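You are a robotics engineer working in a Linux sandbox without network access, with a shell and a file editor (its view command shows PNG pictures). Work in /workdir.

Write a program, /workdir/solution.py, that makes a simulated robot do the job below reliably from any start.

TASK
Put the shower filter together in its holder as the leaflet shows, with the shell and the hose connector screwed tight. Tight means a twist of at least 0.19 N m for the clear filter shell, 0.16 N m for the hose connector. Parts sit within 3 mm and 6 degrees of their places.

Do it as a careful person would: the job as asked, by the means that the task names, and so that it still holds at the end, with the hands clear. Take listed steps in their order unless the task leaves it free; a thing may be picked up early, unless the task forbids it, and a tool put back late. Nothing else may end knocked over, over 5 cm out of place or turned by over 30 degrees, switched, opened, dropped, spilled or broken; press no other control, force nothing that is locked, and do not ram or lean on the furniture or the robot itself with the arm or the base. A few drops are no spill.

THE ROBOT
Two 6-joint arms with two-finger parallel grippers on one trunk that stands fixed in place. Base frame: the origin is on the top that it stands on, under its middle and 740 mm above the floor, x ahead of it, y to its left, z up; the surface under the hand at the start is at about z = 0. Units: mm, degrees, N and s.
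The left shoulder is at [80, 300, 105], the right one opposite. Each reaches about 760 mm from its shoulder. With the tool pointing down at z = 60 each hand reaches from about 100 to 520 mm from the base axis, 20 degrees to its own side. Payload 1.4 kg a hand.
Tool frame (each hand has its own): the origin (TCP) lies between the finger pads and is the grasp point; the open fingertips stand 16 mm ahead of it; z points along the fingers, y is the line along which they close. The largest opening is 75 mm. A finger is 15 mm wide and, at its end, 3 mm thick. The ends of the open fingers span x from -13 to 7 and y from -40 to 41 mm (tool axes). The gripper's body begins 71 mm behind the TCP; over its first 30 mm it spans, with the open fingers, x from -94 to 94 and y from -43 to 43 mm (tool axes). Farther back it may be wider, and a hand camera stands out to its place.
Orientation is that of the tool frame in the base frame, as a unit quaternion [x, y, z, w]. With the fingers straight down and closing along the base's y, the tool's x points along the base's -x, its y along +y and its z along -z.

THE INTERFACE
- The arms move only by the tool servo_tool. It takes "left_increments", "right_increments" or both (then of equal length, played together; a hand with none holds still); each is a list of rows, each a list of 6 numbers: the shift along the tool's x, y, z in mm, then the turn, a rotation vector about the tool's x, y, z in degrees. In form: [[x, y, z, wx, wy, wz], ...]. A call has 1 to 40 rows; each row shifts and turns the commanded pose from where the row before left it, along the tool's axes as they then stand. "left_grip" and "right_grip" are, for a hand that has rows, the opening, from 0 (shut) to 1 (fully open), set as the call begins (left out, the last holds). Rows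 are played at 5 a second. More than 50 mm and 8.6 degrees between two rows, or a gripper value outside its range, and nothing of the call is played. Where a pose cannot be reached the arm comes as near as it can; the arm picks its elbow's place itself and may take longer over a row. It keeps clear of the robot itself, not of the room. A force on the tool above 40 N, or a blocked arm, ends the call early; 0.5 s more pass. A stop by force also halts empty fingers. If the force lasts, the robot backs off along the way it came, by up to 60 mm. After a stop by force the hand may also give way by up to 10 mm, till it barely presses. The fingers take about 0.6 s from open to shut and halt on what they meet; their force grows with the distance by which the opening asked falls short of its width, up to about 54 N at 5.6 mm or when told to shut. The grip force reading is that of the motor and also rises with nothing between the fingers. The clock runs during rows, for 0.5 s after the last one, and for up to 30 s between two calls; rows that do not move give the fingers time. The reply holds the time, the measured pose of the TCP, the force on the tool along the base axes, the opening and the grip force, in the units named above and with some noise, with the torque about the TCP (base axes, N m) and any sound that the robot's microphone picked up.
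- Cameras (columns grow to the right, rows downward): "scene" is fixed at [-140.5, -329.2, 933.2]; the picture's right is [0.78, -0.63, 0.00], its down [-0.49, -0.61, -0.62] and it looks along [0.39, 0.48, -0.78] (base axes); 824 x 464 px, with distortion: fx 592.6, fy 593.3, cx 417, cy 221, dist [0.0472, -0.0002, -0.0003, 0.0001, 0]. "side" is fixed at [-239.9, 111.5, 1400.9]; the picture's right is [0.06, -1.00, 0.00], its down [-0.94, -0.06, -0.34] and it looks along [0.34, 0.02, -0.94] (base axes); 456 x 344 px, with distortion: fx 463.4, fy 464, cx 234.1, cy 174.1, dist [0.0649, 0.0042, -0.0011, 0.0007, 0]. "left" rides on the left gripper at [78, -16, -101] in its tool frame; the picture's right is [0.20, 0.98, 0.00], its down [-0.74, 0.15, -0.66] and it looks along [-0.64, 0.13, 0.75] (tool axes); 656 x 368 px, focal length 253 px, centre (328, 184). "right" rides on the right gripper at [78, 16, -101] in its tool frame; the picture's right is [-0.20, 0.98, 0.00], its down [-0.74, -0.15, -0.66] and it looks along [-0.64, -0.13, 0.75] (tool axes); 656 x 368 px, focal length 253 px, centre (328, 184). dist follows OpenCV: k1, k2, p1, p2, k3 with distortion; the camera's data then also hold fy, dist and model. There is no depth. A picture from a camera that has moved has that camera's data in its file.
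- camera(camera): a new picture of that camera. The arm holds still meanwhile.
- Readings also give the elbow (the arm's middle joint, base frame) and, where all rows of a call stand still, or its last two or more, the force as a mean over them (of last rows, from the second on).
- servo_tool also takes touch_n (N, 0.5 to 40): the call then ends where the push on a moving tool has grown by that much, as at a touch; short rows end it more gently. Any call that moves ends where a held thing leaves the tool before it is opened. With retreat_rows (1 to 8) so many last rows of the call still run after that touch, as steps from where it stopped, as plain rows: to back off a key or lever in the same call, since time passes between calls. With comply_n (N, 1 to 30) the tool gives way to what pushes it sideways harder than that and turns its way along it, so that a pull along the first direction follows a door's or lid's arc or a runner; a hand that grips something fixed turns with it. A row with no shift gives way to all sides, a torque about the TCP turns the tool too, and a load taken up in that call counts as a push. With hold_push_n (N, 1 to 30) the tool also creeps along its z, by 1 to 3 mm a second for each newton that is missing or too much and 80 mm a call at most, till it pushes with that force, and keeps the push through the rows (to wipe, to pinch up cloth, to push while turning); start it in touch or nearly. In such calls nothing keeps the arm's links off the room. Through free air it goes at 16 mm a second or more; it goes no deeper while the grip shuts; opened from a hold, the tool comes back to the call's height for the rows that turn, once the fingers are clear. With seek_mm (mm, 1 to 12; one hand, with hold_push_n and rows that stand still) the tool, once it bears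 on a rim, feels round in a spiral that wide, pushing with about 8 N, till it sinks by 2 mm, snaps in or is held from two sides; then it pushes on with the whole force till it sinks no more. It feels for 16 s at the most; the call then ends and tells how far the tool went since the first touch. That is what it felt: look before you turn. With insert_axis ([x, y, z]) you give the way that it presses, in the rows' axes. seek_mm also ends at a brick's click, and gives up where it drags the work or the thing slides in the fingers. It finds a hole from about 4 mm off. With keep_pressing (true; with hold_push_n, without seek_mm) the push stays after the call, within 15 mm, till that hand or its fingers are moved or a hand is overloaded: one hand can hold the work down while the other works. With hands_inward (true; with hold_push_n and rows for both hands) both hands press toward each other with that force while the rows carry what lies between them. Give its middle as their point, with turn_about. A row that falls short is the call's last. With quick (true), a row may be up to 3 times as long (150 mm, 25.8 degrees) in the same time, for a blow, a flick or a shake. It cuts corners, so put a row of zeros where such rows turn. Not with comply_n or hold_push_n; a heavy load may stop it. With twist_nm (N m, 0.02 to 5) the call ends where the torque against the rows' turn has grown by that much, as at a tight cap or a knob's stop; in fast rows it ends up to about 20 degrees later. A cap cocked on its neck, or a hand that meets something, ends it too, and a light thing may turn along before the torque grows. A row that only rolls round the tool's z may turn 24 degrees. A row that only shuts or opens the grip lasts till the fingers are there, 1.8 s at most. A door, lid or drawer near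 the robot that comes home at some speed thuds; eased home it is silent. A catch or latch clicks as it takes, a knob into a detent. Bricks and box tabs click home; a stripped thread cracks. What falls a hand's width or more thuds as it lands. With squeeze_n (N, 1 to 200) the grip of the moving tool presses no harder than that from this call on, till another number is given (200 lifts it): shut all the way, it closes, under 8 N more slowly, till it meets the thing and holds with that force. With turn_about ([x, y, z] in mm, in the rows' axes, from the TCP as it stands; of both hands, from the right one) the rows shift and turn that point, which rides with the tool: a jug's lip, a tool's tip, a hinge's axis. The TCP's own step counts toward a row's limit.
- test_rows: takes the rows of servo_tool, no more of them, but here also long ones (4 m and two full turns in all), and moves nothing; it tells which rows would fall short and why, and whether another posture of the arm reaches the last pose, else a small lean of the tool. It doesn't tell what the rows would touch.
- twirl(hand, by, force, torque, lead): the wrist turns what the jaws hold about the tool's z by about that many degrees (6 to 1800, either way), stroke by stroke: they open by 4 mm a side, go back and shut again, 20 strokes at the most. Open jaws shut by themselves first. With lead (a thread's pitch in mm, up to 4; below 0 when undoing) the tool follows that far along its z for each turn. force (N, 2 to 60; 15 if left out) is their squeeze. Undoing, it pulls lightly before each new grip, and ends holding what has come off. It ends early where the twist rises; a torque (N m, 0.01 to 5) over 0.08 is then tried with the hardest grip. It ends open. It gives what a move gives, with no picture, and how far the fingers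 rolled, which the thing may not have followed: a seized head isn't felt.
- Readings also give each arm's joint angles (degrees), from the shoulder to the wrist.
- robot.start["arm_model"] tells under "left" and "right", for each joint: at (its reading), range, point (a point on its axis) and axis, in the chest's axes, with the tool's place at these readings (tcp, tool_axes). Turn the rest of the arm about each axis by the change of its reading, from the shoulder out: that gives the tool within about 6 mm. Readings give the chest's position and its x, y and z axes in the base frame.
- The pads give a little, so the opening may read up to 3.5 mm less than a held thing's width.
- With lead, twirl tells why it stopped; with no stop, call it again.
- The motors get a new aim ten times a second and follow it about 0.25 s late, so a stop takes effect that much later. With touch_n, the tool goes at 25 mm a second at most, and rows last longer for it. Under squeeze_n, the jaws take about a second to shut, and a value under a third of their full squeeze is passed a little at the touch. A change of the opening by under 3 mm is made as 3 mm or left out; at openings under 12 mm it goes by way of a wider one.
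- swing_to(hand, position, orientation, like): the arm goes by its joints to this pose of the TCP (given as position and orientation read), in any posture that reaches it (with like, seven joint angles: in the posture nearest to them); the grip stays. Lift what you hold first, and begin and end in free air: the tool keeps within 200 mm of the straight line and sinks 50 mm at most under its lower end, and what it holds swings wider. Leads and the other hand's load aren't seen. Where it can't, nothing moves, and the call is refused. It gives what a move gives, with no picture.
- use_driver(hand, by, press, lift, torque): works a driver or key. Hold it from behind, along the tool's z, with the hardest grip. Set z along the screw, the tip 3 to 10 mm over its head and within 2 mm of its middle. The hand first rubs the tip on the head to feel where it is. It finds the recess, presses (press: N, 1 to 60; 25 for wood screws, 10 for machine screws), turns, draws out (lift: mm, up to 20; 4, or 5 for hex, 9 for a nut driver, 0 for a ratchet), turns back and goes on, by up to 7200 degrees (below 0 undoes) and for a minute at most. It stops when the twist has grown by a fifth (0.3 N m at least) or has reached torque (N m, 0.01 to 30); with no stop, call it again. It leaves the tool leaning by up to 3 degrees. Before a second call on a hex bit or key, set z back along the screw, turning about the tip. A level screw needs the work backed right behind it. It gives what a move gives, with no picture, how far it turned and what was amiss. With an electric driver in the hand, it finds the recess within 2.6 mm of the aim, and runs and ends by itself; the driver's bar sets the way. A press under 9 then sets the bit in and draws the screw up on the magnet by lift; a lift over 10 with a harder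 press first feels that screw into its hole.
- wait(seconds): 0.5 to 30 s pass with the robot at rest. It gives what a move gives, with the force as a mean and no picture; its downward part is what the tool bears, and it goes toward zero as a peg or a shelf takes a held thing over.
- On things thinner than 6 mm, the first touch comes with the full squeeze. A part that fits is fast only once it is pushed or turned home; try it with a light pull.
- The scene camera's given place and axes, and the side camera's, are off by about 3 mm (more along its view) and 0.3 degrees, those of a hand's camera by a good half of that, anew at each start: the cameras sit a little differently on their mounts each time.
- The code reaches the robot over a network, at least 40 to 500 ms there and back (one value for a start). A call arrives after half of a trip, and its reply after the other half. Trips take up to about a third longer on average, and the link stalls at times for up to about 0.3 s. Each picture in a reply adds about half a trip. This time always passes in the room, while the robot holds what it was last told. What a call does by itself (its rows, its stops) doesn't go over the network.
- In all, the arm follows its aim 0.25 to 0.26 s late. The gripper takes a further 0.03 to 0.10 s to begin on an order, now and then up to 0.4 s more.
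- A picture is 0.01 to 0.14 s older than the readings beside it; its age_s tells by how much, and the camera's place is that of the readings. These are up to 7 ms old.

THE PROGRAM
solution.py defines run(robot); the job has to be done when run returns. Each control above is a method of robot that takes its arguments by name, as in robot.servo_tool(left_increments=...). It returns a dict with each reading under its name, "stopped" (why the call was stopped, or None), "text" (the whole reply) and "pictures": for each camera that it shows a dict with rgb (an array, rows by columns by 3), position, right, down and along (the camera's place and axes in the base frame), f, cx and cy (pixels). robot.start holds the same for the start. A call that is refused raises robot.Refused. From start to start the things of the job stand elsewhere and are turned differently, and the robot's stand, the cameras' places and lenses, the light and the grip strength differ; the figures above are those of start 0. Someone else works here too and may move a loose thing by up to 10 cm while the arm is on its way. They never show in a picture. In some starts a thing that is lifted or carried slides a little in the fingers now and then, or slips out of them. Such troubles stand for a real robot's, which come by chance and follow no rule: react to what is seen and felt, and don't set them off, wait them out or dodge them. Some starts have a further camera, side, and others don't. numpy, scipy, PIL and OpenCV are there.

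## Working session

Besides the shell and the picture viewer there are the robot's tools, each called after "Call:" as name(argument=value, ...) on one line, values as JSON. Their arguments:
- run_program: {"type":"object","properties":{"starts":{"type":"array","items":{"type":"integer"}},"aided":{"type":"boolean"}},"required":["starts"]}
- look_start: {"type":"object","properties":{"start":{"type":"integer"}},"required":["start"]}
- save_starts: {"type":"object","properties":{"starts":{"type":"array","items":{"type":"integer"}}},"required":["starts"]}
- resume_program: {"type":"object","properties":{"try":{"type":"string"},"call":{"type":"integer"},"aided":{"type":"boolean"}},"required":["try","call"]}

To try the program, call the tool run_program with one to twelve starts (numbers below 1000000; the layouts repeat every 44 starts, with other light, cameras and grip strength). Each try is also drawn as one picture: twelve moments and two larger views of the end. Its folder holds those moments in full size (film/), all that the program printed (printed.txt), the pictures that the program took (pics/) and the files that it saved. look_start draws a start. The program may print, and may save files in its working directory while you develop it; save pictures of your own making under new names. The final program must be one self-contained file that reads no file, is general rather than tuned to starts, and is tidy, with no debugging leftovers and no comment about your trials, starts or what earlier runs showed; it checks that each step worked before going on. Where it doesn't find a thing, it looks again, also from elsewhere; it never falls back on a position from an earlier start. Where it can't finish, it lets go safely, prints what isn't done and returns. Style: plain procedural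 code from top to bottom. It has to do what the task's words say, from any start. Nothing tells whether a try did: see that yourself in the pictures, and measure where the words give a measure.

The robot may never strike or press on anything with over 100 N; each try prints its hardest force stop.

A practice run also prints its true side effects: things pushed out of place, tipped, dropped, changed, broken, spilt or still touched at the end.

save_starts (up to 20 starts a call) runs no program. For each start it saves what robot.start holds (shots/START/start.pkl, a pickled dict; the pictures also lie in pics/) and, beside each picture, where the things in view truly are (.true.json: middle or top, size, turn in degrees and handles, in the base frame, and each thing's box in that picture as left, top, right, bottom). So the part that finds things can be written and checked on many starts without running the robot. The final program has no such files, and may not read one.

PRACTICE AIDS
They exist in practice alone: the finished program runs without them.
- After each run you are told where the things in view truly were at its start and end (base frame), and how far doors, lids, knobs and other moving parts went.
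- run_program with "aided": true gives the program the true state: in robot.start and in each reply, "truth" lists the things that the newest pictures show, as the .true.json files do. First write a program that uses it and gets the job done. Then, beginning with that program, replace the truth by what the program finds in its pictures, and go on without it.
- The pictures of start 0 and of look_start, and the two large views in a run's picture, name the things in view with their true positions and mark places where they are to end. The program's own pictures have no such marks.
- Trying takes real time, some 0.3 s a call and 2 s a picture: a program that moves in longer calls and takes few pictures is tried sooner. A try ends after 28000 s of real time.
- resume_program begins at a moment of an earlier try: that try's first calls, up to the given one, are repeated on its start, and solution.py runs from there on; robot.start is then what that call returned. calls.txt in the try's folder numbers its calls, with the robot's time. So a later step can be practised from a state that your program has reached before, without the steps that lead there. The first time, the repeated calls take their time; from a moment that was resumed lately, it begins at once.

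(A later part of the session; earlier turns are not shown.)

```bash
cd /workdir && cat lib/a_kin.py lib/b_things.py lib/c_motion.py
```

```text
"""Puts the shower filter together in its holder and screws the shell and the hose connector tight."""
from itertools import accumulate, chain, islice
from types import SimpleNamespace

import cv2
import numpy as np
from numpy.linalg import inv, norm
from scipy.optimize import least_squares
from scipy.spatial.transform import Rotation

job = SimpleNamespace()


class Trouble(Exception):
    """A step did not work."""


# ---------------------------------------------------------------- geometry of the arms

SIDE = {"left": 1.0, "right": -1.0}
UP = np.array([0.0, 0.0, 1.0])
DOWNWARD = np.diag([-1.0, 1.0, -1.0])
UPPER_ARM, FOREARM, WRIST_DROP = 264.0, np.array([245.0, 0.0, 60.0]), 74.0
WRIST_TO_TCP = np.array([44.0, 0.0, 166.3])
LOW = np.array([-148.0, -88.0, -88.0, -178.0, -88.0, -118.0])
HIGH = np.array([148.0, 118.0, 85.0, -2.0, 88.0, 118.0])
FULL_OPENING = 75.0


def turn(axis, degrees):
    """Rotation matrices about the axis 0, 1 or 2."""
    angle = np.radians(np.asarray(degrees, float))
    i, j = (axis + 1) % 3, (axis + 2) % 3
    m = np.zeros(angle.shape + (3, 3))
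    m[..., axis, axis] = 1.0
    m[..., i, i] = m[..., j, j] = np.cos(angle)
    m[..., j, i] = np.sin(angle)
    m[..., i, j] = -np.sin(angle)
    return m


def frame(place=(0, 0, 0), axes=np.eye(3)):
    place, axes = np.asarray(place, float), np.asarray(axes, float)
    m = np.zeros(np.broadcast_shapes(place.shape[:-1], axes.shape[:-2]) + (4, 4))
    m[..., :3, :3], m[..., :3, 3], m[..., 3, 3] = axes, place, 1.0
    return m


def spin(degrees):
    return frame(axes=turn(2, degrees))


def rise(height):
    return frame(np.multiply.outer(height, UP))


def nudge(x):
    """The pose of a shift (mm) and a rotation vector (degrees)."""
    return frame(x[..., :3], Rotation.from_rotvec(x[..., 3:6], degrees=True).as_matrix())


def nudge_of(pose):
    return np.concatenate([pose[..., :3, 3], Rotation.from_matrix(pose[..., :3, :3]).as_rotvec(degrees=True)], -1)


def heading_of(pose):
    return np.degrees(np.arctan2(-pose[0, 1], pose[1, 1]))


def apply(pose, points):
    return points @ np.swapaxes(pose[..., :3, :3], -1, -2) + pose[..., None, :3, 3]


def foot(hand):
    return np.array([60.0, 300.0 * SIDE[hand], 105.0])


def arm_points(hand, q):
    """Shoulder, elbow, the wrist's pose and the tool's pose for one or many sets of joint angles."""
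    q = np.asarray(q, float)
    swing = turn(2, q[..., 0])
    shoulder = foot(hand) + 20.0 * swing[..., 0]
    elbow = shoulder + UPPER_ARM * (swing @ turn(1, q[..., 1]))[..., 2]
    wrist = elbow + swing @ turn(1, q[..., 1] + q[..., 2]) @ FOREARM
    pitch = swing @ turn(1, q[..., 1] + q[..., 2] + q[..., 3])
    axes = pitch @ turn(0, q[..., 4]) @ turn(2, q[..., 5]) @ DOWNWARD
    return shoulder, elbow, frame(wrist, pitch), frame(wrist - WRIST_DROP * pitch[..., 2] + axes @ WRIST_TO_TCP, axes)


def tool_pose(hand, q):
    return arm_points(hand, q)[3]


def joints_for(hand, pose, stretch=0.96):
    """Joint angles for tool poses; nan where the elbow would be straighter or more folded than the stretch allows."""
    axes = pose[..., :3, :3]
    centre = pose[..., :3, 3] - axes @ WRIST_TO_TCP - foot(hand)
    swing = np.degrees(np.arctan2(centre[..., 1], centre[..., 0]))
    m = turn(2, -swing) @ axes @ DOWNWARD
    pitch = np.arctan2(m[..., 0, 2], m[..., 2, 2])
    lean = np.degrees(np.arcsin(np.clip(-m[..., 1, 2], -1, 1)))
    roll = np.degrees(np.arctan2(m[..., 1, 0], m[..., 1, 1]))
    out = np.hypot(centre[..., 0], centre[..., 1]) - 20.0 + WRIST_DROP * np.sin(pitch)
    up = centre[..., 2] + WRIST_DROP * np.cos(pitch)
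    fore = norm(FOREARM)
    cosine = np.clip((out ** 2 + up ** 2 - UPPER_ARM ** 2 - fore ** 2) / (2 * UPPER_ARM * fore), -1, 1)
    bend = np.arccos(np.where(np.abs(cosine) <= stretch, cosine, np.nan))
    shoulder = np.degrees(np.arctan2(out, up) - np.arctan2(fore * np.sin(bend), UPPER_ARM + fore * np.cos(bend)))
    elbow = np.degrees(bend - np.arctan2(FOREARM[0], FOREARM[2]))
    return np.stack([swing, shoulder, elbow, np.degrees(pitch) - shoulder - elbow, lean, roll], -1)


def levers(hand, q):
    """How strongly the arm's weight bears on each joint."""
    shoulder, elbow, wrist, tool = arm_points(hand, q)
    swing, joint = turn(2, q[..., 0]), wrist[..., :3, 3]
    weight = tool[..., :3, 3] + tool[..., :3, :3] @ [-35.0, 0.0, -100.0]
    out, across = swing[..., 0], swing[..., 1]
    return np.stack([0 * q[..., 0], ((joint - shoulder) * out).sum(-1) / 300, ((joint - elbow) * out).sum(-1) / 300,
                     ((weight - joint) * out).sum(-1) / 100, ((weight - joint) * across).sum(-1) / 100,
                     tool[..., 2, 1]], -1)


# What an arm's readings get wrong: joint offsets, sag, play and the camera's seat, with their likely spread.
USUAL_ERRORS = np.array([[0, 0, 0, 0, 0, 0], [0, 0.2, -0.2, 0.7, -0.1, 0],
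                         [-0.15, -0.1, -0.04, -0.04, -0.03, -0.1], [0, 0, 0, 0, 0, 0]])
ERROR_SPREAD = np.array([[1.0, 1.0, 1.2, 2.5, 2.5, 3.0], [0.01, 0.4, 0.4, 0.3, 0.4, 0.3],
                         [0.05, 0.1, 0.05, 0.05, 0.04, 0.08], [1.5, 1.5, 2.5, 0.2, 0.2, 0.2]])


def joint_error(hand, q, heading, errors=None):
    """True minus read joint angles."""
    offset, sag, play, _ = job.arms[hand].errors if errors is None else errors
    return offset + sag * levers(hand, q) + play * heading


def true_joints(hand):
    arm = job.arms[hand]
    return arm.q + joint_error(hand, arm.q, arm.heading)


def true_tool(hand):
    return tool_pose(hand, true_joints(hand))


def joint_room(hand, q):
    """Degrees left to the nearest joint stop; negative beyond it."""
    read = q - job.arms[hand].errors[0]
    return np.nan_to_num(np.minimum(read - LOW, HIGH - read).min(-1), nan=-99.0)


def read_pose(reply, hand):
    return frame(reply[hand + "_position"], Rotation.from_quat(reply[hand + "_orientation"]).as_matrix())


def read_joints(reply, hand):
    """The joint angles that agree best with the rounded joint and pose readings."""
    a, side = reply[hand + "_joint angles"], SIDE[hand]
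    q = np.array([-side * a[0], a[1], a[3] - 90, a[4] - 90, side * (a[5] - 90), side * a[6]])
    here, scale = inv(tool_pose(hand, q)), np.array([0.1, 0.1, 0.1, 0.05, 0.05, 0.05])
    slopes = nudge_of(here @ tool_pose(hand, q + 0.03 * np.eye(6))) / scale
    return q + 0.03 * np.linalg.solve(slopes @ slopes.T + np.eye(6), slopes @ (nudge_of(here @ read_pose(reply, hand)) / scale))


# ---------------------------------------------------------------- the things of the job

def shape(solids, rings, walls, leans=(), rests=(0, 90), **more):
    """A turned thing along its z: solids (r, z0, z1), rings (z, r, points, tone) and walls (r, z0, z1, points, tone).

    The tone is 1 where the inner side of an edge is the brighter one, -1 where it is the darker one, else 0.
    Leans are tilts from which it rights itself, rests those at which it can stay on the table.
    """
    return SimpleNamespace(solids=solids, rings=rings, walls=walls, leans=leans, rests=rests,
                           radius=max(s[0] for s in solids), height=max(s[2] for s in solids), **more)


BENCH = np.array([[-370.0, -700.0], [480.0, 700.0]])  # From the holder, which is screwed to it; walls stand beyond it.
PLATE = np.array([49.8, 64.75, 10.0])
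LEAFLET = np.array([96.5, 210.0, 265.0])
SHAPES = {
    "holder": shape([(35.5, 10, 28), (29.2, 28, 47.7), (25.3, 47.7, 60)],
                    [(10, 35.5, 24, -1), (28, 35.5, 32, 1), (47.7, 29.2, 32, 1), (60, 25.3, 48, 1), (60, 22.1, 48, -1)],
                    [(35.5, 10, 28, 3, -1), (29.2, 28, 47.7, 4, 0), (25.3, 47.7, 60, 3, 0)]),
    "strainer": shape([(21, 0, 5), (6.2, 5, 28)],
                      [(0, 21, 32, 0), (5, 21, 40, 0), (5, 17.8, 32, 0), (28, 5.8, 20, 1)], [(6.1, 5, 28, 8, 0)],
                      hold=19.0, width=12.5, seat=50.0, gates=[(60.0, "holder", 0.6)], squeeze=25,
                      leans=(25, 50), rests=(0, 123)),
    "core": shape([(12.8, 0, 75)], [(0.2, 12.7, 32, -1), (74.8, 12.7, 32, 0), (75, 7, 20, -1)], [(12.7, 0, 75, 20, -1)],
                  hold=50.0, width=26.0, seat=55.0, gates=[(78.0, "strainer", 0.6)], squeeze=25),
    "sleeve": shape([(20.5, 0, 75)], [(0, 20.5, 40, 0), (75, 20.5, 40, 1), (75, 14.2, 28, -1)], [(20.5, 0, 75, 20, 0)],
                    hold=48.0, width=41.0, seat=55.0, gates=[(130.0, "core", 0.9), (60.0, "holder", 1.3)], squeeze=20),
    "shell": shape([(29.1, 0, 83.5), (29, 83.5, 87), (27, 87, 89), (9.2, 89, 100), (8, 100, 101)],
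                   [(0, 29.2, 56, 0), (83.5, 29, 48, 0), (87, 29.1, 48, 0), (89, 27.1, 48, 0), (99.9, 9.5, 20, 0), (101, 8.1, 20, 0)],
                   [(29.15, 0, 48, 14, 1), (29.35, 52, 83, 10, 1), (9.3, 90, 100, 4, 0)],
                   hold=58.0, width=59.0, seat=50.0, gates=[(130.0, "sleeve", 1.5), (60.0, "holder", 0.7)], squeeze=35,
                   pitch=3.0, thread=9.0, running=25, tight=0.5),
    "connector": shape([(14.7, 0, 17.1), (12.45, 17.1, 19.3), (9.45, 19.3, 33.9), (8.2, 33.9, 35.2)],
                       [(0, 14.6, 32, 0), (0, 9.6, 28, 0), (17.1, 14.75, 36, 1), (19.3, 12.5, 28, -1), (33.9, 9.5, 28, 1),
                        (35.2, 6, 40, -1)],
                       [(14.8, 0, 15.7, 5, 0), (9.5, 21.5, 33.3, 5, 0)],
                       hold=14.5, width=30.0, seat=139.0, gates=[(151.0, "shell", 0.6)], squeeze=30,
                       leans=(20, 32), rests=(0, 108, 90, 180), pitch=1.8, thread=10.0, running=35, tight=0.42),
}
PARTS = ["strainer", "core", "sleeve", "shell", "connector"]
SCREWED = PARTS[3:]


# ---------------------------------------------------------------- keeping clear

FINGER_BALLS = np.array([(-11, 1.5, 14, 2), (5, 1.5, 14, 2), (-23, 3, 0, 4), (6, 2.5, 0, 3), (-41, 6, -20, 7),
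                         (-18, 5, -20, 6), (5, 4, -20, 5), (-58, 8, -40, 10), (-30, 9, -40, 10), (2, 8, -40, 9),
                         (-76, 11, -62, 14), (-52, 12, -61, 14), (-27, 12, -60, 14), (-2, 13, -60, 14)], float)
PALM_BALLS = np.array([(x, y, -83, 14) for x in (-80, -55, -30, -5) for y in (-38, -13, 13, 38)]
                      + [(-44, 0, -118, 33), (-44, 0, -160, 35), (15, 0, -122, 9), (45, 0, -112, 12)], float)
WRIST_BALLS = np.array([(58, 0, -74, 41), (52, 0, -20, 40), (0, 0, 0, 44)], float)
FOREARM_BALLS = np.array([(10, 0, 5, 52), (20, 0, 55, 48), (80, 0, 58, 40), (135, 0, 60, 38), (190, 0, 60, 40)], float)
MAST_BALLS = np.array([(0, 0, 10, 52), (0, 0, 60, 40)] + [(-0.3 * z, 0, 60 + z, 27) for z in range(30, 580, 30)]
                      + [(-120, 0, 670, 60), (-130, 0, 770, 58)], float)


def arm_balls(hand, q, opening, load=None):
    """Balls that cover the hand, the forearm and a load (name, pose in the tool): their middles and radii."""
    _, elbow, wrist, tool = arm_points(hand, q)
    finger = FINGER_BALLS + [0, opening / 2, 0, 0]
    balls = [finger, finger * [1, -1, 1, 1], PALM_BALLS, [(79, -16 * SIDE[hand], -101, 18)]]
    if load:
        for r, z0, z1 in SHAPES[load[0]].solids:
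            rim = apply(load[1] @ spin(np.arange(0, 360, 45)), np.outer(np.linspace(z0, z1, 3), UP) + [r - 1, 0, 0])
            balls.append(np.c_[rim.reshape(-1, 3), np.ones(24)])
    balls = np.vstack(balls)
    forearm = apply(frame(elbow, turn(2, q[..., 0]) @ turn(1, q[..., 1] + q[..., 2])), FOREARM_BALLS[:, :3])
    return (np.concatenate([apply(tool, balls[:, :3]), apply(wrist, WRIST_BALLS[:, :3]), forearm], -2),
            np.r_[balls[:, 3], WRIST_BALLS[:, 3], FOREARM_BALLS[:, 3]])


def stand_balls(hand, q):
    """Balls that cover an arm's foot and upper arm."""
    shoulder, elbow, _, _ = arm_points(hand, q)
    balls = [(*foot(hand)[:2], z, 48) for z in (30, 70)]
    return np.array(balls + [(*p, 44) for p in np.linspace(shoulder, elbow, 7)])


def distance_to(name, pose, points):
    p = (points - pose[:3, 3]) @ pose[:3, :3]
    out, z = np.hypot(p[..., 0], p[..., 1]), p[..., 2]
    if name == "leaflet":
        face = (-p[..., 0] - LEAFLET[0] + 0.506 * z) / np.hypot(1, 0.506)
        sides = [(face, p[..., 0] - LEAFLET[0], np.abs(p[..., 1]) - LEAFLET[1], z - LEAFLET[2])]
    else:
        sides = [(out - r, z0 - z, z - z1) for r, z0, z1 in SHAPES[name].solids]
    if name == "holder":
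        sides.append((np.abs(p[..., 0]) - PLATE[0], np.abs(p[..., 1]) - PLATE[1], z - PLATE[2] - 2))
    return np.min([norm(np.maximum(s, 0), axis=0) + np.minimum(np.max(s, 0), 0) for s in sides], 0)


def berth(name):
    """The extra room that a thing gets: the leaflet and the open stack in the holder topple easily."""
    return 12.0 if name == "leaflet" or name in job.seated[1:] and "shell" not in job.seated else 0.0


def bench():
    """The corners of the bench's top, as far as they are known."""
    return BENCH + job.things["holder"][:2, 3] if "holder" in job.things else np.array([[-200.0, -900.0], [800.0, 900.0]])


def clearance(hand, q, opening, load=None, close=(), planned=False):
    """The least distance of the arm from the table, the walls, the things and the rest of the robot.

    It may come close to what is named in close; with "fingertips" there, these may wedge in beside anything.
    For a move that is only planned, the other arm counts as parked.
    """
    middles, radii = arm_balls(hand, np.nan_to_num(q), opening, load)
    gaps = np.minimum(middles[..., 2] + (6.0 if "table" in close else 0.0), (bench()[1] + 45 - middles[..., :2]).min(-1))
    wedge = np.zeros(len(radii))
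    wedge[[*range(7), *range(len(FINGER_BALLS), len(FINGER_BALLS) + 7)]] = 22.0 * ("fingertips" in close)
    for name, pose in job.things.items():
        allowed = 8.0 if name in close else wedge * (name not in job.seated) - berth(name)
        gaps = np.minimum(gaps, distance_to(name, pose, middles) + allowed)
    other = other_hand(hand)
    posture = parked(other) if planned else true_joints(other)
    robot = np.vstack([MAST_BALLS[:14], stand_balls(other, posture), stand_balls(hand, posture)[:2] - [0, 0, 0, 8],
                       np.column_stack(arm_balls(other, posture, FULL_OPENING))[::-1][:25]])
    squares = (middles ** 2).sum(-1)[..., None] + (robot[:, :3] ** 2).sum(1) - 2 * middles @ robot[:, :3].T
    gaps = np.minimum(gaps, (np.sqrt(np.abs(squares)) - robot[:, 3] - 5).min(-1))
    gaps = np.minimum(gaps, norm(np.maximum(np.abs(np.abs(middles - [60, 0, 0]) - [0, 300, 0]) - [22, 98, 46], 0), axis=-1) - 16)
    shoulder, elbow, _, _ = arm_points(hand, np.nan_to_num(q))
    for share in (0, 0.2, 0.4, 0.6):
        own = norm(middles[..., :-5, :] - (shoulder + share * (elbow - shoulder))[..., None, :], axis=-1) - 50
        gaps[..., :-5] = np.minimum(gaps[..., :-5], own)
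    gaps = (gaps - radii).min(-1)
    for barred in job.arms[hand].barred:
        gaps = np.minimum(gaps, norm(np.nan_to_num(q - barred) * [1, 1, 1, 0.6, 0.6, 0.2], axis=-1) - 3)
    return gaps


def other_hand(hand):
    return "left" if hand == "right" else "right"


# ---------------------------------------------------------------- moving

# How far the command has to lead each joint against its friction, rising and falling.
USUAL_DRAG = np.array([[0.42, 0.9, 0.75, 0.95, 0.8, 0.8], [-0.42, -0.9, -1.25, -0.95, -0.8, -0.8]])
PAD_MIDDLE = np.array([-3.0, 0.0, 8.0])
LIFTED = np.array([0.0, 5.0, -10.0, -15.0, 0.0, 0.0])
RAISED = np.array([0.0, -22.0, -8.0, -12.0, 0.0, 0.0])


def take_readings(reply):
    job.reply = reply
    for hand, arm in job.arms.items():
        q = read_joints(reply, hand)
        arm.heading = np.where(np.abs(q - arm.q) > 0.06, np.sign(q - arm.q), arm.heading)
        arm.q, arm.opening = q, reply[hand + "_grip_width"]


def stay(hand):
    """Makes the arm's present pose the commanded one, which a stop leaves unknown."""
    arm, q = job.arms[hand], job.arms[hand].q
    try:
        take_readings(job.robot.swing_to(hand=hand, position=job.reply[hand + "_position"], like=job.reply[hand + "_joint angles"],
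                                         orientation=job.reply[hand + "_orientation"]))
        arm.aim, arm.astray = q, False
    except job.robot.Refused:
        pass


def command(hand, aims, opening=None, **options):
    """Plays commanded joint angles, a row each. Returns why the robot stopped early, or None."""
    arm = job.arms[hand]
    rows = []
    for a, b in zip([arm.aim, *aims], aims):
        for count in range(2, 200):
            poses = tool_pose(hand, np.linspace(a, b, count))
            steps = nudge_of(inv(poses[:-1]) @ poses[1:])
            if norm(steps[:, :3], axis=1).max() < 48 and norm(steps[:, 3:], axis=1).max() < 8.3:
                break
        rows += steps.tolist()
    if opening is not None:
        options[hand + "_grip"] = float(np.clip(opening / FULL_OPENING, 0, 1))
    for first in range(0, len(rows), 40):
        take_readings(job.robot.servo_tool(**{hand + "_increments": rows[first:first + 40]}, **options))
        stopped = job.reply["stopped"]
        if stopped:
            arm.aim, arm.astray = arm.q, True
            if arm.load or "left the tool" not in stopped:
                return stopped
            return command(hand, aims[norm(aims - arm.q, axis=1).argmin():], None, **options)
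        if "out of reach" in job.reply["text"]:
            arm.barred.append(true_joints(hand))
            arm.aim, arm.astray = arm.q + np.where(arm.heading > 0, *USUAL_DRAG), True
            return "the %s arm does not get any farther" % hand
    arm.aim = aims[-1]
    return None


def follow(hand, path, free=True, rest=3, **options):
    """Leads the arm through true joint angles. In free air it also learns the joints' friction."""
    arm = job.arms[hand]
    if free and arm.astray:
        stay(hand)
    at, heading, aims = arm.q, arm.heading, []
    for q in path:
        step = q - at - joint_error(hand, q, heading)
        if aims and np.abs(step).max() < 0.04:
            aims.append(aims[-1])
            continue
        moving = np.abs(step) > 0.04
        heading = np.where(moving, np.sign(step), heading)
        at = np.where(moving, q - joint_error(hand, q, heading), at)
        aims.append(at + np.where(moving, np.where(heading > 0, *arm.drag), arm.drag.mean(0)))
    aims = np.clip(aims + aims[-1:] * rest, LOW + 0.8, HIGH - 0.8)
    stopped = command(hand, aims, **options)
    if free and not stopped:
        for way, sign in enumerate((1, -1)):
            lead = np.clip(arm.aim - arm.q, USUAL_DRAG[way] - 1.5, USUAL_DRAG[way] + 1.5)
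            arm.drag[way] += 0.6 * (moving & (heading == sign)) * (lead - arm.drag[way])
    return stopped


def go(hand, path, **options):
    """Follows a path that has to be free."""
    stopped = follow(hand, path, **options)
    if stopped:
        raise Trouble(stopped)


def slopes_at(hand, point):
    """How a point that rides with the tool moves for each degree of each joint."""
    q = true_joints(hand)
    places = apply(tool_pose(hand, q + 0.01 * np.eye(7, 6)), point[None])[:, 0]
    return (places[:6] - places[6]).T / 0.01


def aside(hand, point, place):
    """The way from a point that rides with the tool to a place, and its slopes: z counts along the shoulder's sweep."""
    slopes, shear = slopes_at(hand, point), np.eye(3)
    shear[:2, 2] = -slopes[:2, 1] / slopes[2, 1]
    return shear @ (place - apply(true_tool(hand), point[None])[0]), shear @ slopes


def trim(hand, point, place, within, deep=1.5):
    """Brings a point that rides with the tool to a place: sideways by the wrist, up and down by the shoulder.

    A joint that is to move only a little takes a run-up, for from rest it would stick or jump.
    """
    limit = norm(aside(hand, point, place)[0][:2]) + 5
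    for _ in range(8):
        error, slopes = aside(hand, point, place)
        if norm(error[:2]) < within and abs(error[2]) < deep or norm(error[:2]) > limit:
            break
        step = np.zeros(6)
        step[3:5] = np.linalg.lstsq(np.vstack([slopes[:2, 3:5], 0.2 * np.eye(2)]), np.r_[error[:2], 0, 0], rcond=None)[0]
        step = np.where(np.abs(step) * norm(slopes[:2], axis=0) < 0.5 * within, 0, step.clip(-2.5, 2.5))
        left = error[2] - slopes[2] @ step
        step[1] = np.clip(left / slopes[2, 1], -2.5, 2.5) if abs(left) > 0.9 * deep else 0
        run_up = np.where(np.abs(step) < 0.6, -0.7 * np.sign(step), 0)
        run_up[1] = min(step[1], 0) - 0.6 if step[1] and step[1] < 0.6 else 0
        go(hand, true_joints(hand) + ([run_up] * 3 + [step] if run_up.any() else [step]))


def lifted(hand, q, height):
    """The posture from which the shoulder alone lowers the tool by that height."""
    return q - np.eye(6)[1] * np.degrees(height / norm(tool_pose(hand, q)[:2, 3] - foot(hand)[:2]))


def settle(hand, goal, within):
    """Corrects the arm till its pads are that many mm from where the goal puts them."""
    if np.abs(goal - true_joints(hand)).max() > 0.5:
        go(hand, [goal])
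    place = apply(tool_pose(hand, goal), PAD_MIDDLE[None])[0]
    print("   settle", round(norm(place - apply(true_tool(hand), PAD_MIDDLE[None])[0]), 1))
    if norm(place - apply(true_tool(hand), PAD_MIDDLE[None])[0]) > 15:
        go(hand, [lifted(hand, true_joints(hand), 25.0)], free=False)
        raise Trouble("something holds the %s hand up" % hand)
    trim(hand, PAD_MIDDLE, place, within)


def joint_line(hand, corners, pace=1.0):
    """Joint angles in short steps from the first corner through the others."""
    path = []
    for a, b in zip(corners[:-1], corners[1:]):
        places = tool_pose(hand, np.linspace(a, b, 9))[:, :3, 3]
        steps = max(norm(np.diff(places, axis=0), axis=1).max() * 8 / 28, np.abs(b - a).max() / 7,
                    (abs(b[0] - a[0]) + abs((b - a)[1:4].sum()) + np.abs(b - a)[4:].sum()) / 7.5) / pace
        path.extend(np.linspace(a, b, int(steps) + 2)[1:])


def straight_line(hand, pose, step):
    start = true_tool(hand)
    change = nudge_of(inv(start) @ pose)
    steps = int(max(norm(change[:3]) / step, norm(change[3:]) / 5)) + 1
    path = joints_for(hand, start @ nudge(np.outer(np.arange(1, steps + 1) / steps, change)))
    if joint_room(hand, path).min() < -1:
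        raise Trouble("the arm does not reach along its way")
    return path


def glide(hand, pose, step=10.0, within=None, **options):
    """Moves the tool in a straight line."""
    path = straight_line(hand, pose, step)
    go(hand, path, **options)
    if within:
        settle(hand, path[-1], within)


def detours(hand, q):
    """Postures over the given one by which the arm can leave it or come to it."""
    raised = RAISED + [q[0], 0, 0, 0, 0.5 * q[4], q[5]]
    above = joints_for(hand, rise(45.0) @ tool_pose(hand, q))
    lift = [above] if joint_room(hand, above) > 2 else []
    return [[], lift, [q + 0.3 * (raised - q)], lift + [q + 0.6 * (raised - q)], lift + [raised],
            lift + [raised, RAISED + [q[0], 0, 0, 0, 0, 0]]]


def travel(hand, goal, opening=None, within=None):
    """Moves the arm to true joint angles by the shortest way that keeps clear of everything."""
    arm, start = job.arms[hand], true_joints(hand)
    paths = [joint_line(hand, [start, *leave, *come[::-1], goal], 0.6 if arm.load else 1.0)
             for leave in detours(hand, start) for come in detours(hand, goal)]
    best, least = None, np.inf
    for path in sorted(paths, key=len):
        fine = np.vstack([np.linspace(a, b, 2, endpoint=False) for a, b in zip([start, *path], path)] + [goal])
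        gaps = clearance(hand, fine, max(arm.opening, opening or 0), arm.load)
        places = tool_pose(hand, fine)[:, :3, 3]
        gone = np.r_[0, norm(np.diff(places, axis=0), axis=1).cumsum()]
        wanted = np.minimum(25.0, np.minimum(gaps[0] + 0.15 * gone, gaps[-1] + 0.15 * (gone[-1] - gone)) - 3)
        lack = max((wanted - gaps).max(), 0) + 10 * max(min(gaps[0], gaps[-1], 5) - gaps.min() - 3, 0)
        away = [norm(places[:, :2] - places[end, :2], axis=1) + places[end, 2] - 12 for end in (0, -1)]
        lack += 0.1 * max((np.minimum(np.minimum(*away), 160 if arm.load else 130) - places[:, 2]).max(), 0)
        if lack < least:
            best, least = path, lack
        if lack == 0:
            break
    if least > 45:
        raise Trouble("no free way for the %s arm" % hand)
    go(hand, best, opening=opening)
    if within:
        settle(hand, goal, within)


def parked(hand):
    return RAISED + [45 * SIDE[hand], 0, 0, 0, 0, 0]


def park(hand):
    if np.abs(true_joints(hand) - parked(hand)).max() > 8:
        travel(hand, parked(hand))


def set_grip(hand, opening, squeeze=200, rows=4):
    """Works the fingers while the arm rests."""
    arm = job.arms[hand]
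    command(hand, np.tile(arm.q + arm.drag.mean(0), (rows, 1)), opening, squeeze_n=squeeze)
    return arm.opening
```

```bash
cd /workdir && cat lib/d_vision.py
```

```text
# ---------------------------------------------------------------- fitting outlines to pictures

FINGER_CORNERS = np.array([(x, y, z) for z, front, back, thick in ((16, 7, -13, 3), (-19, 10, -24, 8), (-60, 11, -70, 25),
                                                                  (-70, 11, -88, 26))
                           for x in (front, back) for y in (0, thick)], float)


def picture_pose(picture):
    axes = np.array([picture["right"], picture["down"], picture["along"]]).T
    return frame(picture["position"], Rotation.from_matrix(axes).as_matrix())


def make_view(picture, camera):
    """A picture made ready for fitting: no distortion, its gradients, and which pixels the fingers leave free."""
    rgb = np.ascontiguousarray(picture["rgb"], np.uint8)
    lens = np.array([[picture["f"], 0, picture["cx"] - 0.5], [0, picture.get("fy", picture["f"]), picture["cy"] - 0.5],
                     [0, 0, 1]])
    free = np.ones(rgb.shape[:2], np.uint8)
    if picture.get("dist") is not None:
        rgb, free = (cv2.undistort(image, lens, np.asarray(picture["dist"], float)) for image in (rgb, free))
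    colours = cv2.cvtColor(rgb, cv2.COLOR_RGB2YCrCb).astype(np.float32)
    soft = cv2.GaussianBlur(np.dstack([110 * np.log(colours[..., 0] + 40), 1.5 * colours[..., 1:]]), (0, 0), 0.7)
    view = SimpleNamespace(camera=camera, rgb=rgb, lens=lens, free=free, pose=job.shift @ picture_pose(picture), slack=10.0,
                           gx=cv2.Sobel(soft, -1, 1, 0, scale=0.125), gy=cv2.Sobel(soft, -1, 0, 1, scale=0.125))
    if camera in SIDE:
        arm = job.arms[camera]
        view.q, view.heading = joints_for(camera, picture_pose(picture) @ inv(arm.mount), 1.0), arm.heading
        view.slack = 9.0 if len(arm.sightings) > 1 else 40.0
        fingers = np.zeros_like(free)
        fingers[283:] = 1
        for sign in (1, -1):
            corners = (FINGER_CORNERS + [0, arm.opening / 2, 0]) * [1, sign, 1]
            uv = pixels(view, apply(inv(arm.mount @ nudge(arm.errors[3])), corners)).round().astype(np.int32)
            for first in (0, 4, 8):
                cv2.fillConvexPoly(fingers, cv2.convexHull(uv[first:first + 8]), 1)
        view.free = 1 - cv2.dilate(fingers, np.ones((9, 9), np.uint8))
        view.pose = camera_pose(camera, view.q, view.heading)
    return view


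def look(camera):
    return make_view(job.robot.camera(camera=camera)["pictures"][camera], camera)


def camera_pose(hand, q, heading, errors=None):
    """Where a hand's camera truly is at the joint angles read."""
    arm = job.arms[hand]
    errors = arm.errors if errors is None else errors
    return tool_pose(hand, q + joint_error(hand, q, heading, errors)) @ arm.mount @ nudge(errors[3])


def pixels(view, points):
    """Pixels of points given in the camera's axes."""
    return points[..., :2] / np.maximum(points[..., 2:], 1.0) * np.diag(view.lens)[:2] + view.lens[:2, 2]


def usable(view, points):
    """Which points (in the camera's axes) fall on free pixels."""
    uv = pixels(view, points).round().astype(int)
    height, width = view.free.shape
    inside = (points[..., 2] > 20) & (uv > 2).all(-1) & (uv < [width - 3, height - 3]).all(-1)
    return inside & (view.free[uv[..., 1].clip(0, height - 1), uv[..., 0].clip(0, width - 1)] > 0)


def hidden(points, eye, solids, grown):
    """Which points lie behind upright cylinders, grown by so much, as seen from the eye."""
    d = eye - points
    a = np.maximum((d[:, :2] ** 2).sum(1), 1e-9)
    b = (points[:, :2] * d[:, :2]).sum(1) / a
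    c = (points[:, :2] ** 2).sum(1)
    dz = np.where(np.abs(d[:, 2]) < 1e-6, 1e-6, d[:, 2])
    hit = np.zeros(len(points), bool)
    for r, z0, z1 in solids:
        half = np.sqrt(np.maximum(b * b - (c - (r + grown) ** 2) / a, 0))
        t0, t1 = (z0 - grown - points[:, 2]) / dz, (z1 + grown - points[:, 2]) / dz
        enter = np.maximum(np.maximum(-b - half, np.minimum(t0, t1)), 0)
        hit |= enter < np.minimum(np.minimum(half - b, np.maximum(t0, t1)), 1)
    return hit


def outline(name, eye):
    """Points on a thing's edges as seen from the eye: rows of place, tangent, outward direction and tone."""
    rows = []

    def line(a, b, out, count, tone):
        places = a + np.outer((np.arange(count) + 0.5) / count, b - a)
        rows.append(np.c_[places, np.tile(np.r_[(b - a) / norm(b - a), out, tone], (count, 1))])

    def ring(middle, r, count, tone):
        axes = turn(2, np.arange(count) * 360 / count)
        rows.append(np.c_[middle + r * axes[..., 0], axes[..., 1], axes[..., 0], np.full(count, tone)])

    for z, r, count, tone in SHAPES[name].rings:
        ring(z * UP, r, count, tone)
    for r, z0, z1, count, tone in SHAPES[name].walls:
        spread = np.arccos(min(r / max(np.hypot(*eye[:2]), 1e-6), 1.0))
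        for out in turn(2, np.degrees(np.arctan2(eye[1], eye[0]) + np.array([spread, -spread])))[..., 0]:
            line(r * out + z0 * UP, r * out + z1 * UP, out, count, tone)
    if name == "holder":
        for side, axes in enumerate(turn(2, [0, 90, 180, 270])):
            out, half = axes[:, 0], PLATE[side % 2]
            along, top = axes[:, 1] * (PLATE[1 - side % 2] - 4), out * (half - 0.3) + (PLATE[2] - 0.3) * UP
            ring(np.sign(out + axes[:, 1]).round() * [38, 53, 0] + 12 * UP, 4.1, 10, 1)
            if out @ eye > half:
                line(out * half - along, out * half + along, out, 16, -1)
            else:
                line(top - along, top + along, out, 32, -1)
            if out @ eye > half + 0.3 * eye[2]:
                line(top - along, top + along, out, 16, 1)
    rows = np.vstack(rows)
    return rows[~hidden(rows[:, :3], eye, SHAPES[name].solids, -0.25)]


def traced(view, name, pose, others):
    """The visible edge points of a thing at a pose: places on it, pixels, normals in the picture and tones."""
    seen = inv(view.pose) @ pose
    rows = outline(name, inv(seen)[:3, 3])
    keep = usable(view, apply(seen, rows[:, :3]))
    for other, where in others.items():
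        if other != name and other in SHAPES:
            to_other = inv(where)
            keep &= ~hidden(apply(to_other @ pose, rows[:, :3]), (to_other @ view.pose)[:3, 3], SHAPES[other].solids, 0.7)
    rows = rows[keep]
    uv, ahead, outside = (pixels(view, apply(seen, rows[:, :3] + 0.2 * step)) for step in (0, rows[:, 3:6], rows[:, 6:9]))
    normals = (ahead - uv)[:, ::-1] * [-1, 1] / np.maximum(norm(ahead - uv, axis=1, keepdims=True), 1e-9)
    normals *= np.where(((outside - uv) * normals).sum(1, keepdims=True) < 0, -1, 1)
    return rows[:, :3], uv, normals, rows[:, 9]


def nearest_edges(view, uv, normals, tones, reach):
    """For each point, how far along its normal the fitting edge lies, and how clear that edge is (0 to 1)."""
    offsets = np.arange(-np.ceil(reach * 2) - 1, np.ceil(reach * 2) + 2) * 0.5
    tangents = normals[:, ::-1] * [1, -1]
    gx = gy = 0
    for side in (-1.0, 0.0, 1.0):
        at = (uv[:, None] + offsets[:, None] * normals[:, None] + side * tangents[:, None]).astype(np.float32)
        gx = gx + cv2.remap(view.gx, at, None, cv2.INTER_CUBIC) / 3
        gy = gy + cv2.remap(view.gy, at, None, cv2.INTER_CUBIC) / 3
    across, along = (gx * v[:, None, :1] + gy * v[:, None, 1:] for v in (normals, tangents))
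    across[..., 0] *= across[..., 0] * tones[:, None] <= 0
    strength = np.sqrt(np.maximum((across ** 2).sum(-1) - 1.5 * (along ** 2).sum(-1), 0))
    mid = strength[:, 1:-1]
    merit = ((mid >= strength[:, :-2]) & (mid > strength[:, 2:])) * mid / (mid + 6.0)
    merit *= np.exp(-0.5 * (offsets[1:-1] / (0.7 * reach)) ** 2)
    k = merit.argmax(1) + 1
    a, b, c = (strength[np.arange(len(uv)), k + d] for d in (-1, 0, 1))
    shift = offsets[k] + 0.25 * np.clip((a - c) / np.minimum(a - 2 * b + c, -1e-6), -1, 1)
    return shift, (merit.max(1) > 0) * b / (b + 6.0)


def edge_maps(view):
    """For twelve directions, how clear an edge lies at or next to each pixel."""
    if not hasattr(view, "maps"):
        xx, xy, yy = ((a * b).sum(-1) for a, b in ((view.gx, view.gx), (view.gx, view.gy), (view.gy, view.gy)))
        view.maps = []
        for angle in np.arange(12) * np.pi / 6:
            edge = np.sqrt(np.maximum((xx - yy) * np.cos(angle) + 2 * xy * np.sin(angle) - 0.6 * (xx + yy), 0) / 0.4)
            edge = cv2.dilate((edge / (edge + 8)).astype(np.float32), np.ones((3, 3), np.uint8))
            view.maps.append(np.where(view.free, cv2.GaussianBlur(edge, (0, 0), 1.0), np.float32(0.15)))
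    return view.maps


def search(view, name, poses, reach, others, keep=4):
    """Slides the outlines of these poses over the picture and gives the best matches, swung about the camera."""
    maps = np.pad(edge_maps(view), ((0, 0), (reach, reach), (reach, reach)), constant_values=0.15)
    found = []
    for pose in poses:
        _, uv, normals, _ = traced(view, name, pose, others)
        if len(uv) < 15:
            continue
        ways = np.round(np.arctan2(normals[:, 1], normals[:, 0]) / np.pi * 12).astype(int) % 12
        total = sum(maps[way, v:v + 2 * reach + 1, u:u + 2 * reach + 1] for (u, v), way in zip(uv.round().astype(int), ways))
        for _ in range(2):
            _, score, _, at = cv2.minMaxLoc(total)
            cv2.circle(total, at, 3, 0, -1)
            a, b = (inv(view.lens) @ np.append(uv.mean(0) + shift, 1) for shift in (0, np.array(at) - reach))
            swing = nudge(np.r_[0, 0, 0, np.degrees(np.cross(a, b) / norm(a) / norm(b))])
            found.append((score / len(uv), view.pose @ swing @ inv(view.pose) @ pose))
    return [pose for _, pose in sorted(found, key=lambda f: -f[0])[:keep]]


def refine(view, name, pose, expected, spread, others, reaches=(4, 3, 2, 2, 1.5, 1.5)):
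    """Fits a thing's pose to the edges. It is held near the expected pose by the spread (mm, degrees; its own axes)."""
    fit = SimpleNamespace(pose=pose, support=0.0, points=0, information=np.zeros((6, 6)))
    prior = np.diag(np.asarray(spread, float) ** -2)
    for reach in reaches:
        places, uv, normals, tones = traced(view, name, fit.pose, others)
        if len(uv) < 15:
            fit.support = 0.0
            break
        shift, weight = nearest_edges(view, uv, normals, tones, reach)
        weight = weight / (1 + (shift / (0.4 * reach)) ** 2) ** 2
        moved = pixels(view, apply(inv(view.pose) @ fit.pose @ nudge(0.01 * np.eye(6)), places))
        slopes = ((moved - uv) * normals).sum(-1) / 0.01
        fit.information, fit.support, fit.points = (slopes * weight) @ slopes.T, weight.mean(), len(uv)
        pull = (slopes * weight) @ shift - prior @ nudge_of(inv(expected) @ fit.pose)
        fit.pose = fit.pose @ nudge(np.linalg.solve(fit.information + prior, pull))
    return fit


def in_view():
    """All things with their poses, those in the hands included."""
    return dict(job.things, **{arm.load[0]: true_tool(hand) @ arm.load[1] for hand, arm in job.arms.items() if arm.load})


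def locate(view, name, expected, spread, reach, trials=None, others=None):
    """The best fit of a thing within so many pixels of its expected pose or of the trial poses."""
    others = in_view() if others is None else others
    starts = [expected] + search(view, name, [expected] if trials is None else trials, reach, others)
    return max((refine(view, name, start, expected, spread, others) for start in starts), key=lambda fit: fit.support)


# ---------------------------------------------------------------- learning the arms' errors from the holder

def calibrate():
    """Fits both arms' errors and the holder's place to all sightings of the holder."""
    def unpack(x):
        errors = USUAL_ERRORS + ERROR_SPREAD * x[3:].reshape(2, 4, 6)
        return job.holder_guess @ frame([*(job.holder_doubt * x[:2]), 0], turn(2, 15 * x[2])), dict(zip(SIDE, errors))

    def misfit(x):
        holder, errors = unpack(x)
        parts = [x]
        for hand, (q, heading, seen, weight) in sightings.items():
            slip = nudge_of(inv(camera_pose(hand, q, heading, errors[hand]) @ seen) @ holder)
            slip = (weight @ slip[..., None])[..., 0]
            parts.append((slip / (1 + (slip ** 2).sum(1, keepdims=True) / 12) ** 0.35).ravel())
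        return np.concatenate(parts)

    sightings = {hand: [np.array(column) for column in zip(*arm.sightings)]
                 for hand, arm in job.arms.items() if arm.sightings}
    job.unknowns = least_squares(misfit, job.unknowns, method="lm", xtol=1e-4, ftol=1e-4).x
    job.things["holder"], errors = unpack(job.unknowns)
    for hand, arm in job.arms.items():
        arm.errors = errors[hand]


def hunt_holder(view, doubt):
    """Fits the holder, turned by up to so many degrees, in a picture whose camera may be some degrees off."""
    holder, spread = job.things["holder"], [30, 30, 30, 6, 6, doubt]
    ray = (inv(view.pose) @ holder)[:3, 3]
    trials = [view.pose @ frame(ray * scale) @ inv(view.pose) @ holder @ spin(angle)
              for scale in (-0.06, 0, 0.06) for angle in range(-doubt, doubt + 1, 6)]
    fit = locate(view, "holder", holder, spread, 60, trials)
    steps = np.vstack([size * np.diag([0, 0, 8, 4, 4, 5])[2:] for size in (1, -1, 2, -2)])
    for _ in range(5):
        best = max((refine(view, "holder", fit.pose @ rise(30.0) @ nudge(step) @ rise(-30.0), holder, spread, in_view())
                    for step in steps), key=lambda fit: fit.support)
        if best.support < fit.support + 0.005:
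            break
        fit = best
    return fit


def sight_holder(view):
    """Measures the holder in a hand's picture and improves the calibration with it. Returns whether it was made out."""
    arm, first = job.arms[view.camera], not any(arm.sightings for arm in job.arms.values())
    fit = locate(view, "holder", job.things["holder"], [6, 6, 6, 1.5, 1.5, 1.5], 12)
    if len(arm.sightings) < 2 or fit.support < 0.3 and fit.points > 150:
        fit = max(fit, hunt_holder(view, 90 if first else 18), key=lambda fit: fit.support)
    if fit.support < 0.27 or fit.points < 60:
        return False
    if first:
        job.holder_guess = frame(job.holder_guess[:3, 3], turn(2, heading_of(fit.pose)))
    noise = inv(fit.information + 1e-4 * np.eye(6)) + np.diag([0.35, 0.35, 0.5, 0.15, 0.15, 0.12]) ** 2
    arm.sightings.append((view.q, view.heading, inv(view.pose) @ fit.pose, np.linalg.cholesky(inv(noise)).T))
    calibrate()
    view.pose = camera_pose(view.camera, view.q, view.heading)
    return True


def viewpoint(hand, target, distance, roll=None, gap=30.0):
    """Joint angles from which a hand's camera sees the target past the open fingers, as steeply as may be."""
    arm = job.arms[hand]
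    swing = np.degrees(np.arctan2(*(target - foot(hand))[1::-1]))
    rolls = np.arange(-90, 91, 30) if roll is None else roll + np.array([-15, 0, 15])
    pitch, lean, rolls, far, low = (g.ravel() for g in np.meshgrid(np.arange(-50, 21, 10), np.arange(-30, 31, 15), rolls,
                                                                   [1.0, 1.2, 1.45], [-0.42, -0.2]))
    axes = turn(2, swing) @ turn(1, pitch) @ turn(0, lean) @ turn(2, rolls) @ DOWNWARD
    ray = np.stack([0 * low, low, 1 + 0 * low], 1) @ arm.mount[:3, :3].T
    ray = (axes @ (ray / norm(ray, axis=1, keepdims=True))[..., None])[..., 0]
    q = joints_for(hand, frame(target - distance * far[:, None] * ray - axes @ arm.mount[:3, 3], axes))
    cost = 60 * np.abs(np.arccos(-ray[:, 2]) - 0.5) + 60 * (far - 1) + 0.1 * np.abs(q[:, 4])
    cost += 0.1 * np.abs(q[:, 5] - (arm.q[5] if roll is None else roll))
    order = [i for i in np.argsort(cost) if joint_room(hand, q[i]) > 6][:200]
    for i in order:
        if clearance(hand, q[i], FULL_OPENING, arm.load, planned=True) > gap:
            return q[i]
    return None


def learn_arm(hand):
    """Shows a hand the holder from several sides."""
    arm = job.arms[hand]
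    park(other_hand(hand))
    for roll, distance in ((0, 260), (-75, 210), (0, 190), (75, 210), (35, 240), (-35, 240)):
        q = viewpoint(hand, job.things["holder"][:3, 3] + 30 * UP, distance, roll, 55.0)
        if q is not None and len(arm.sightings) < 4:
            travel(hand, q)
            sight_holder(look(hand))
    return len(arm.sightings) >= 2
```

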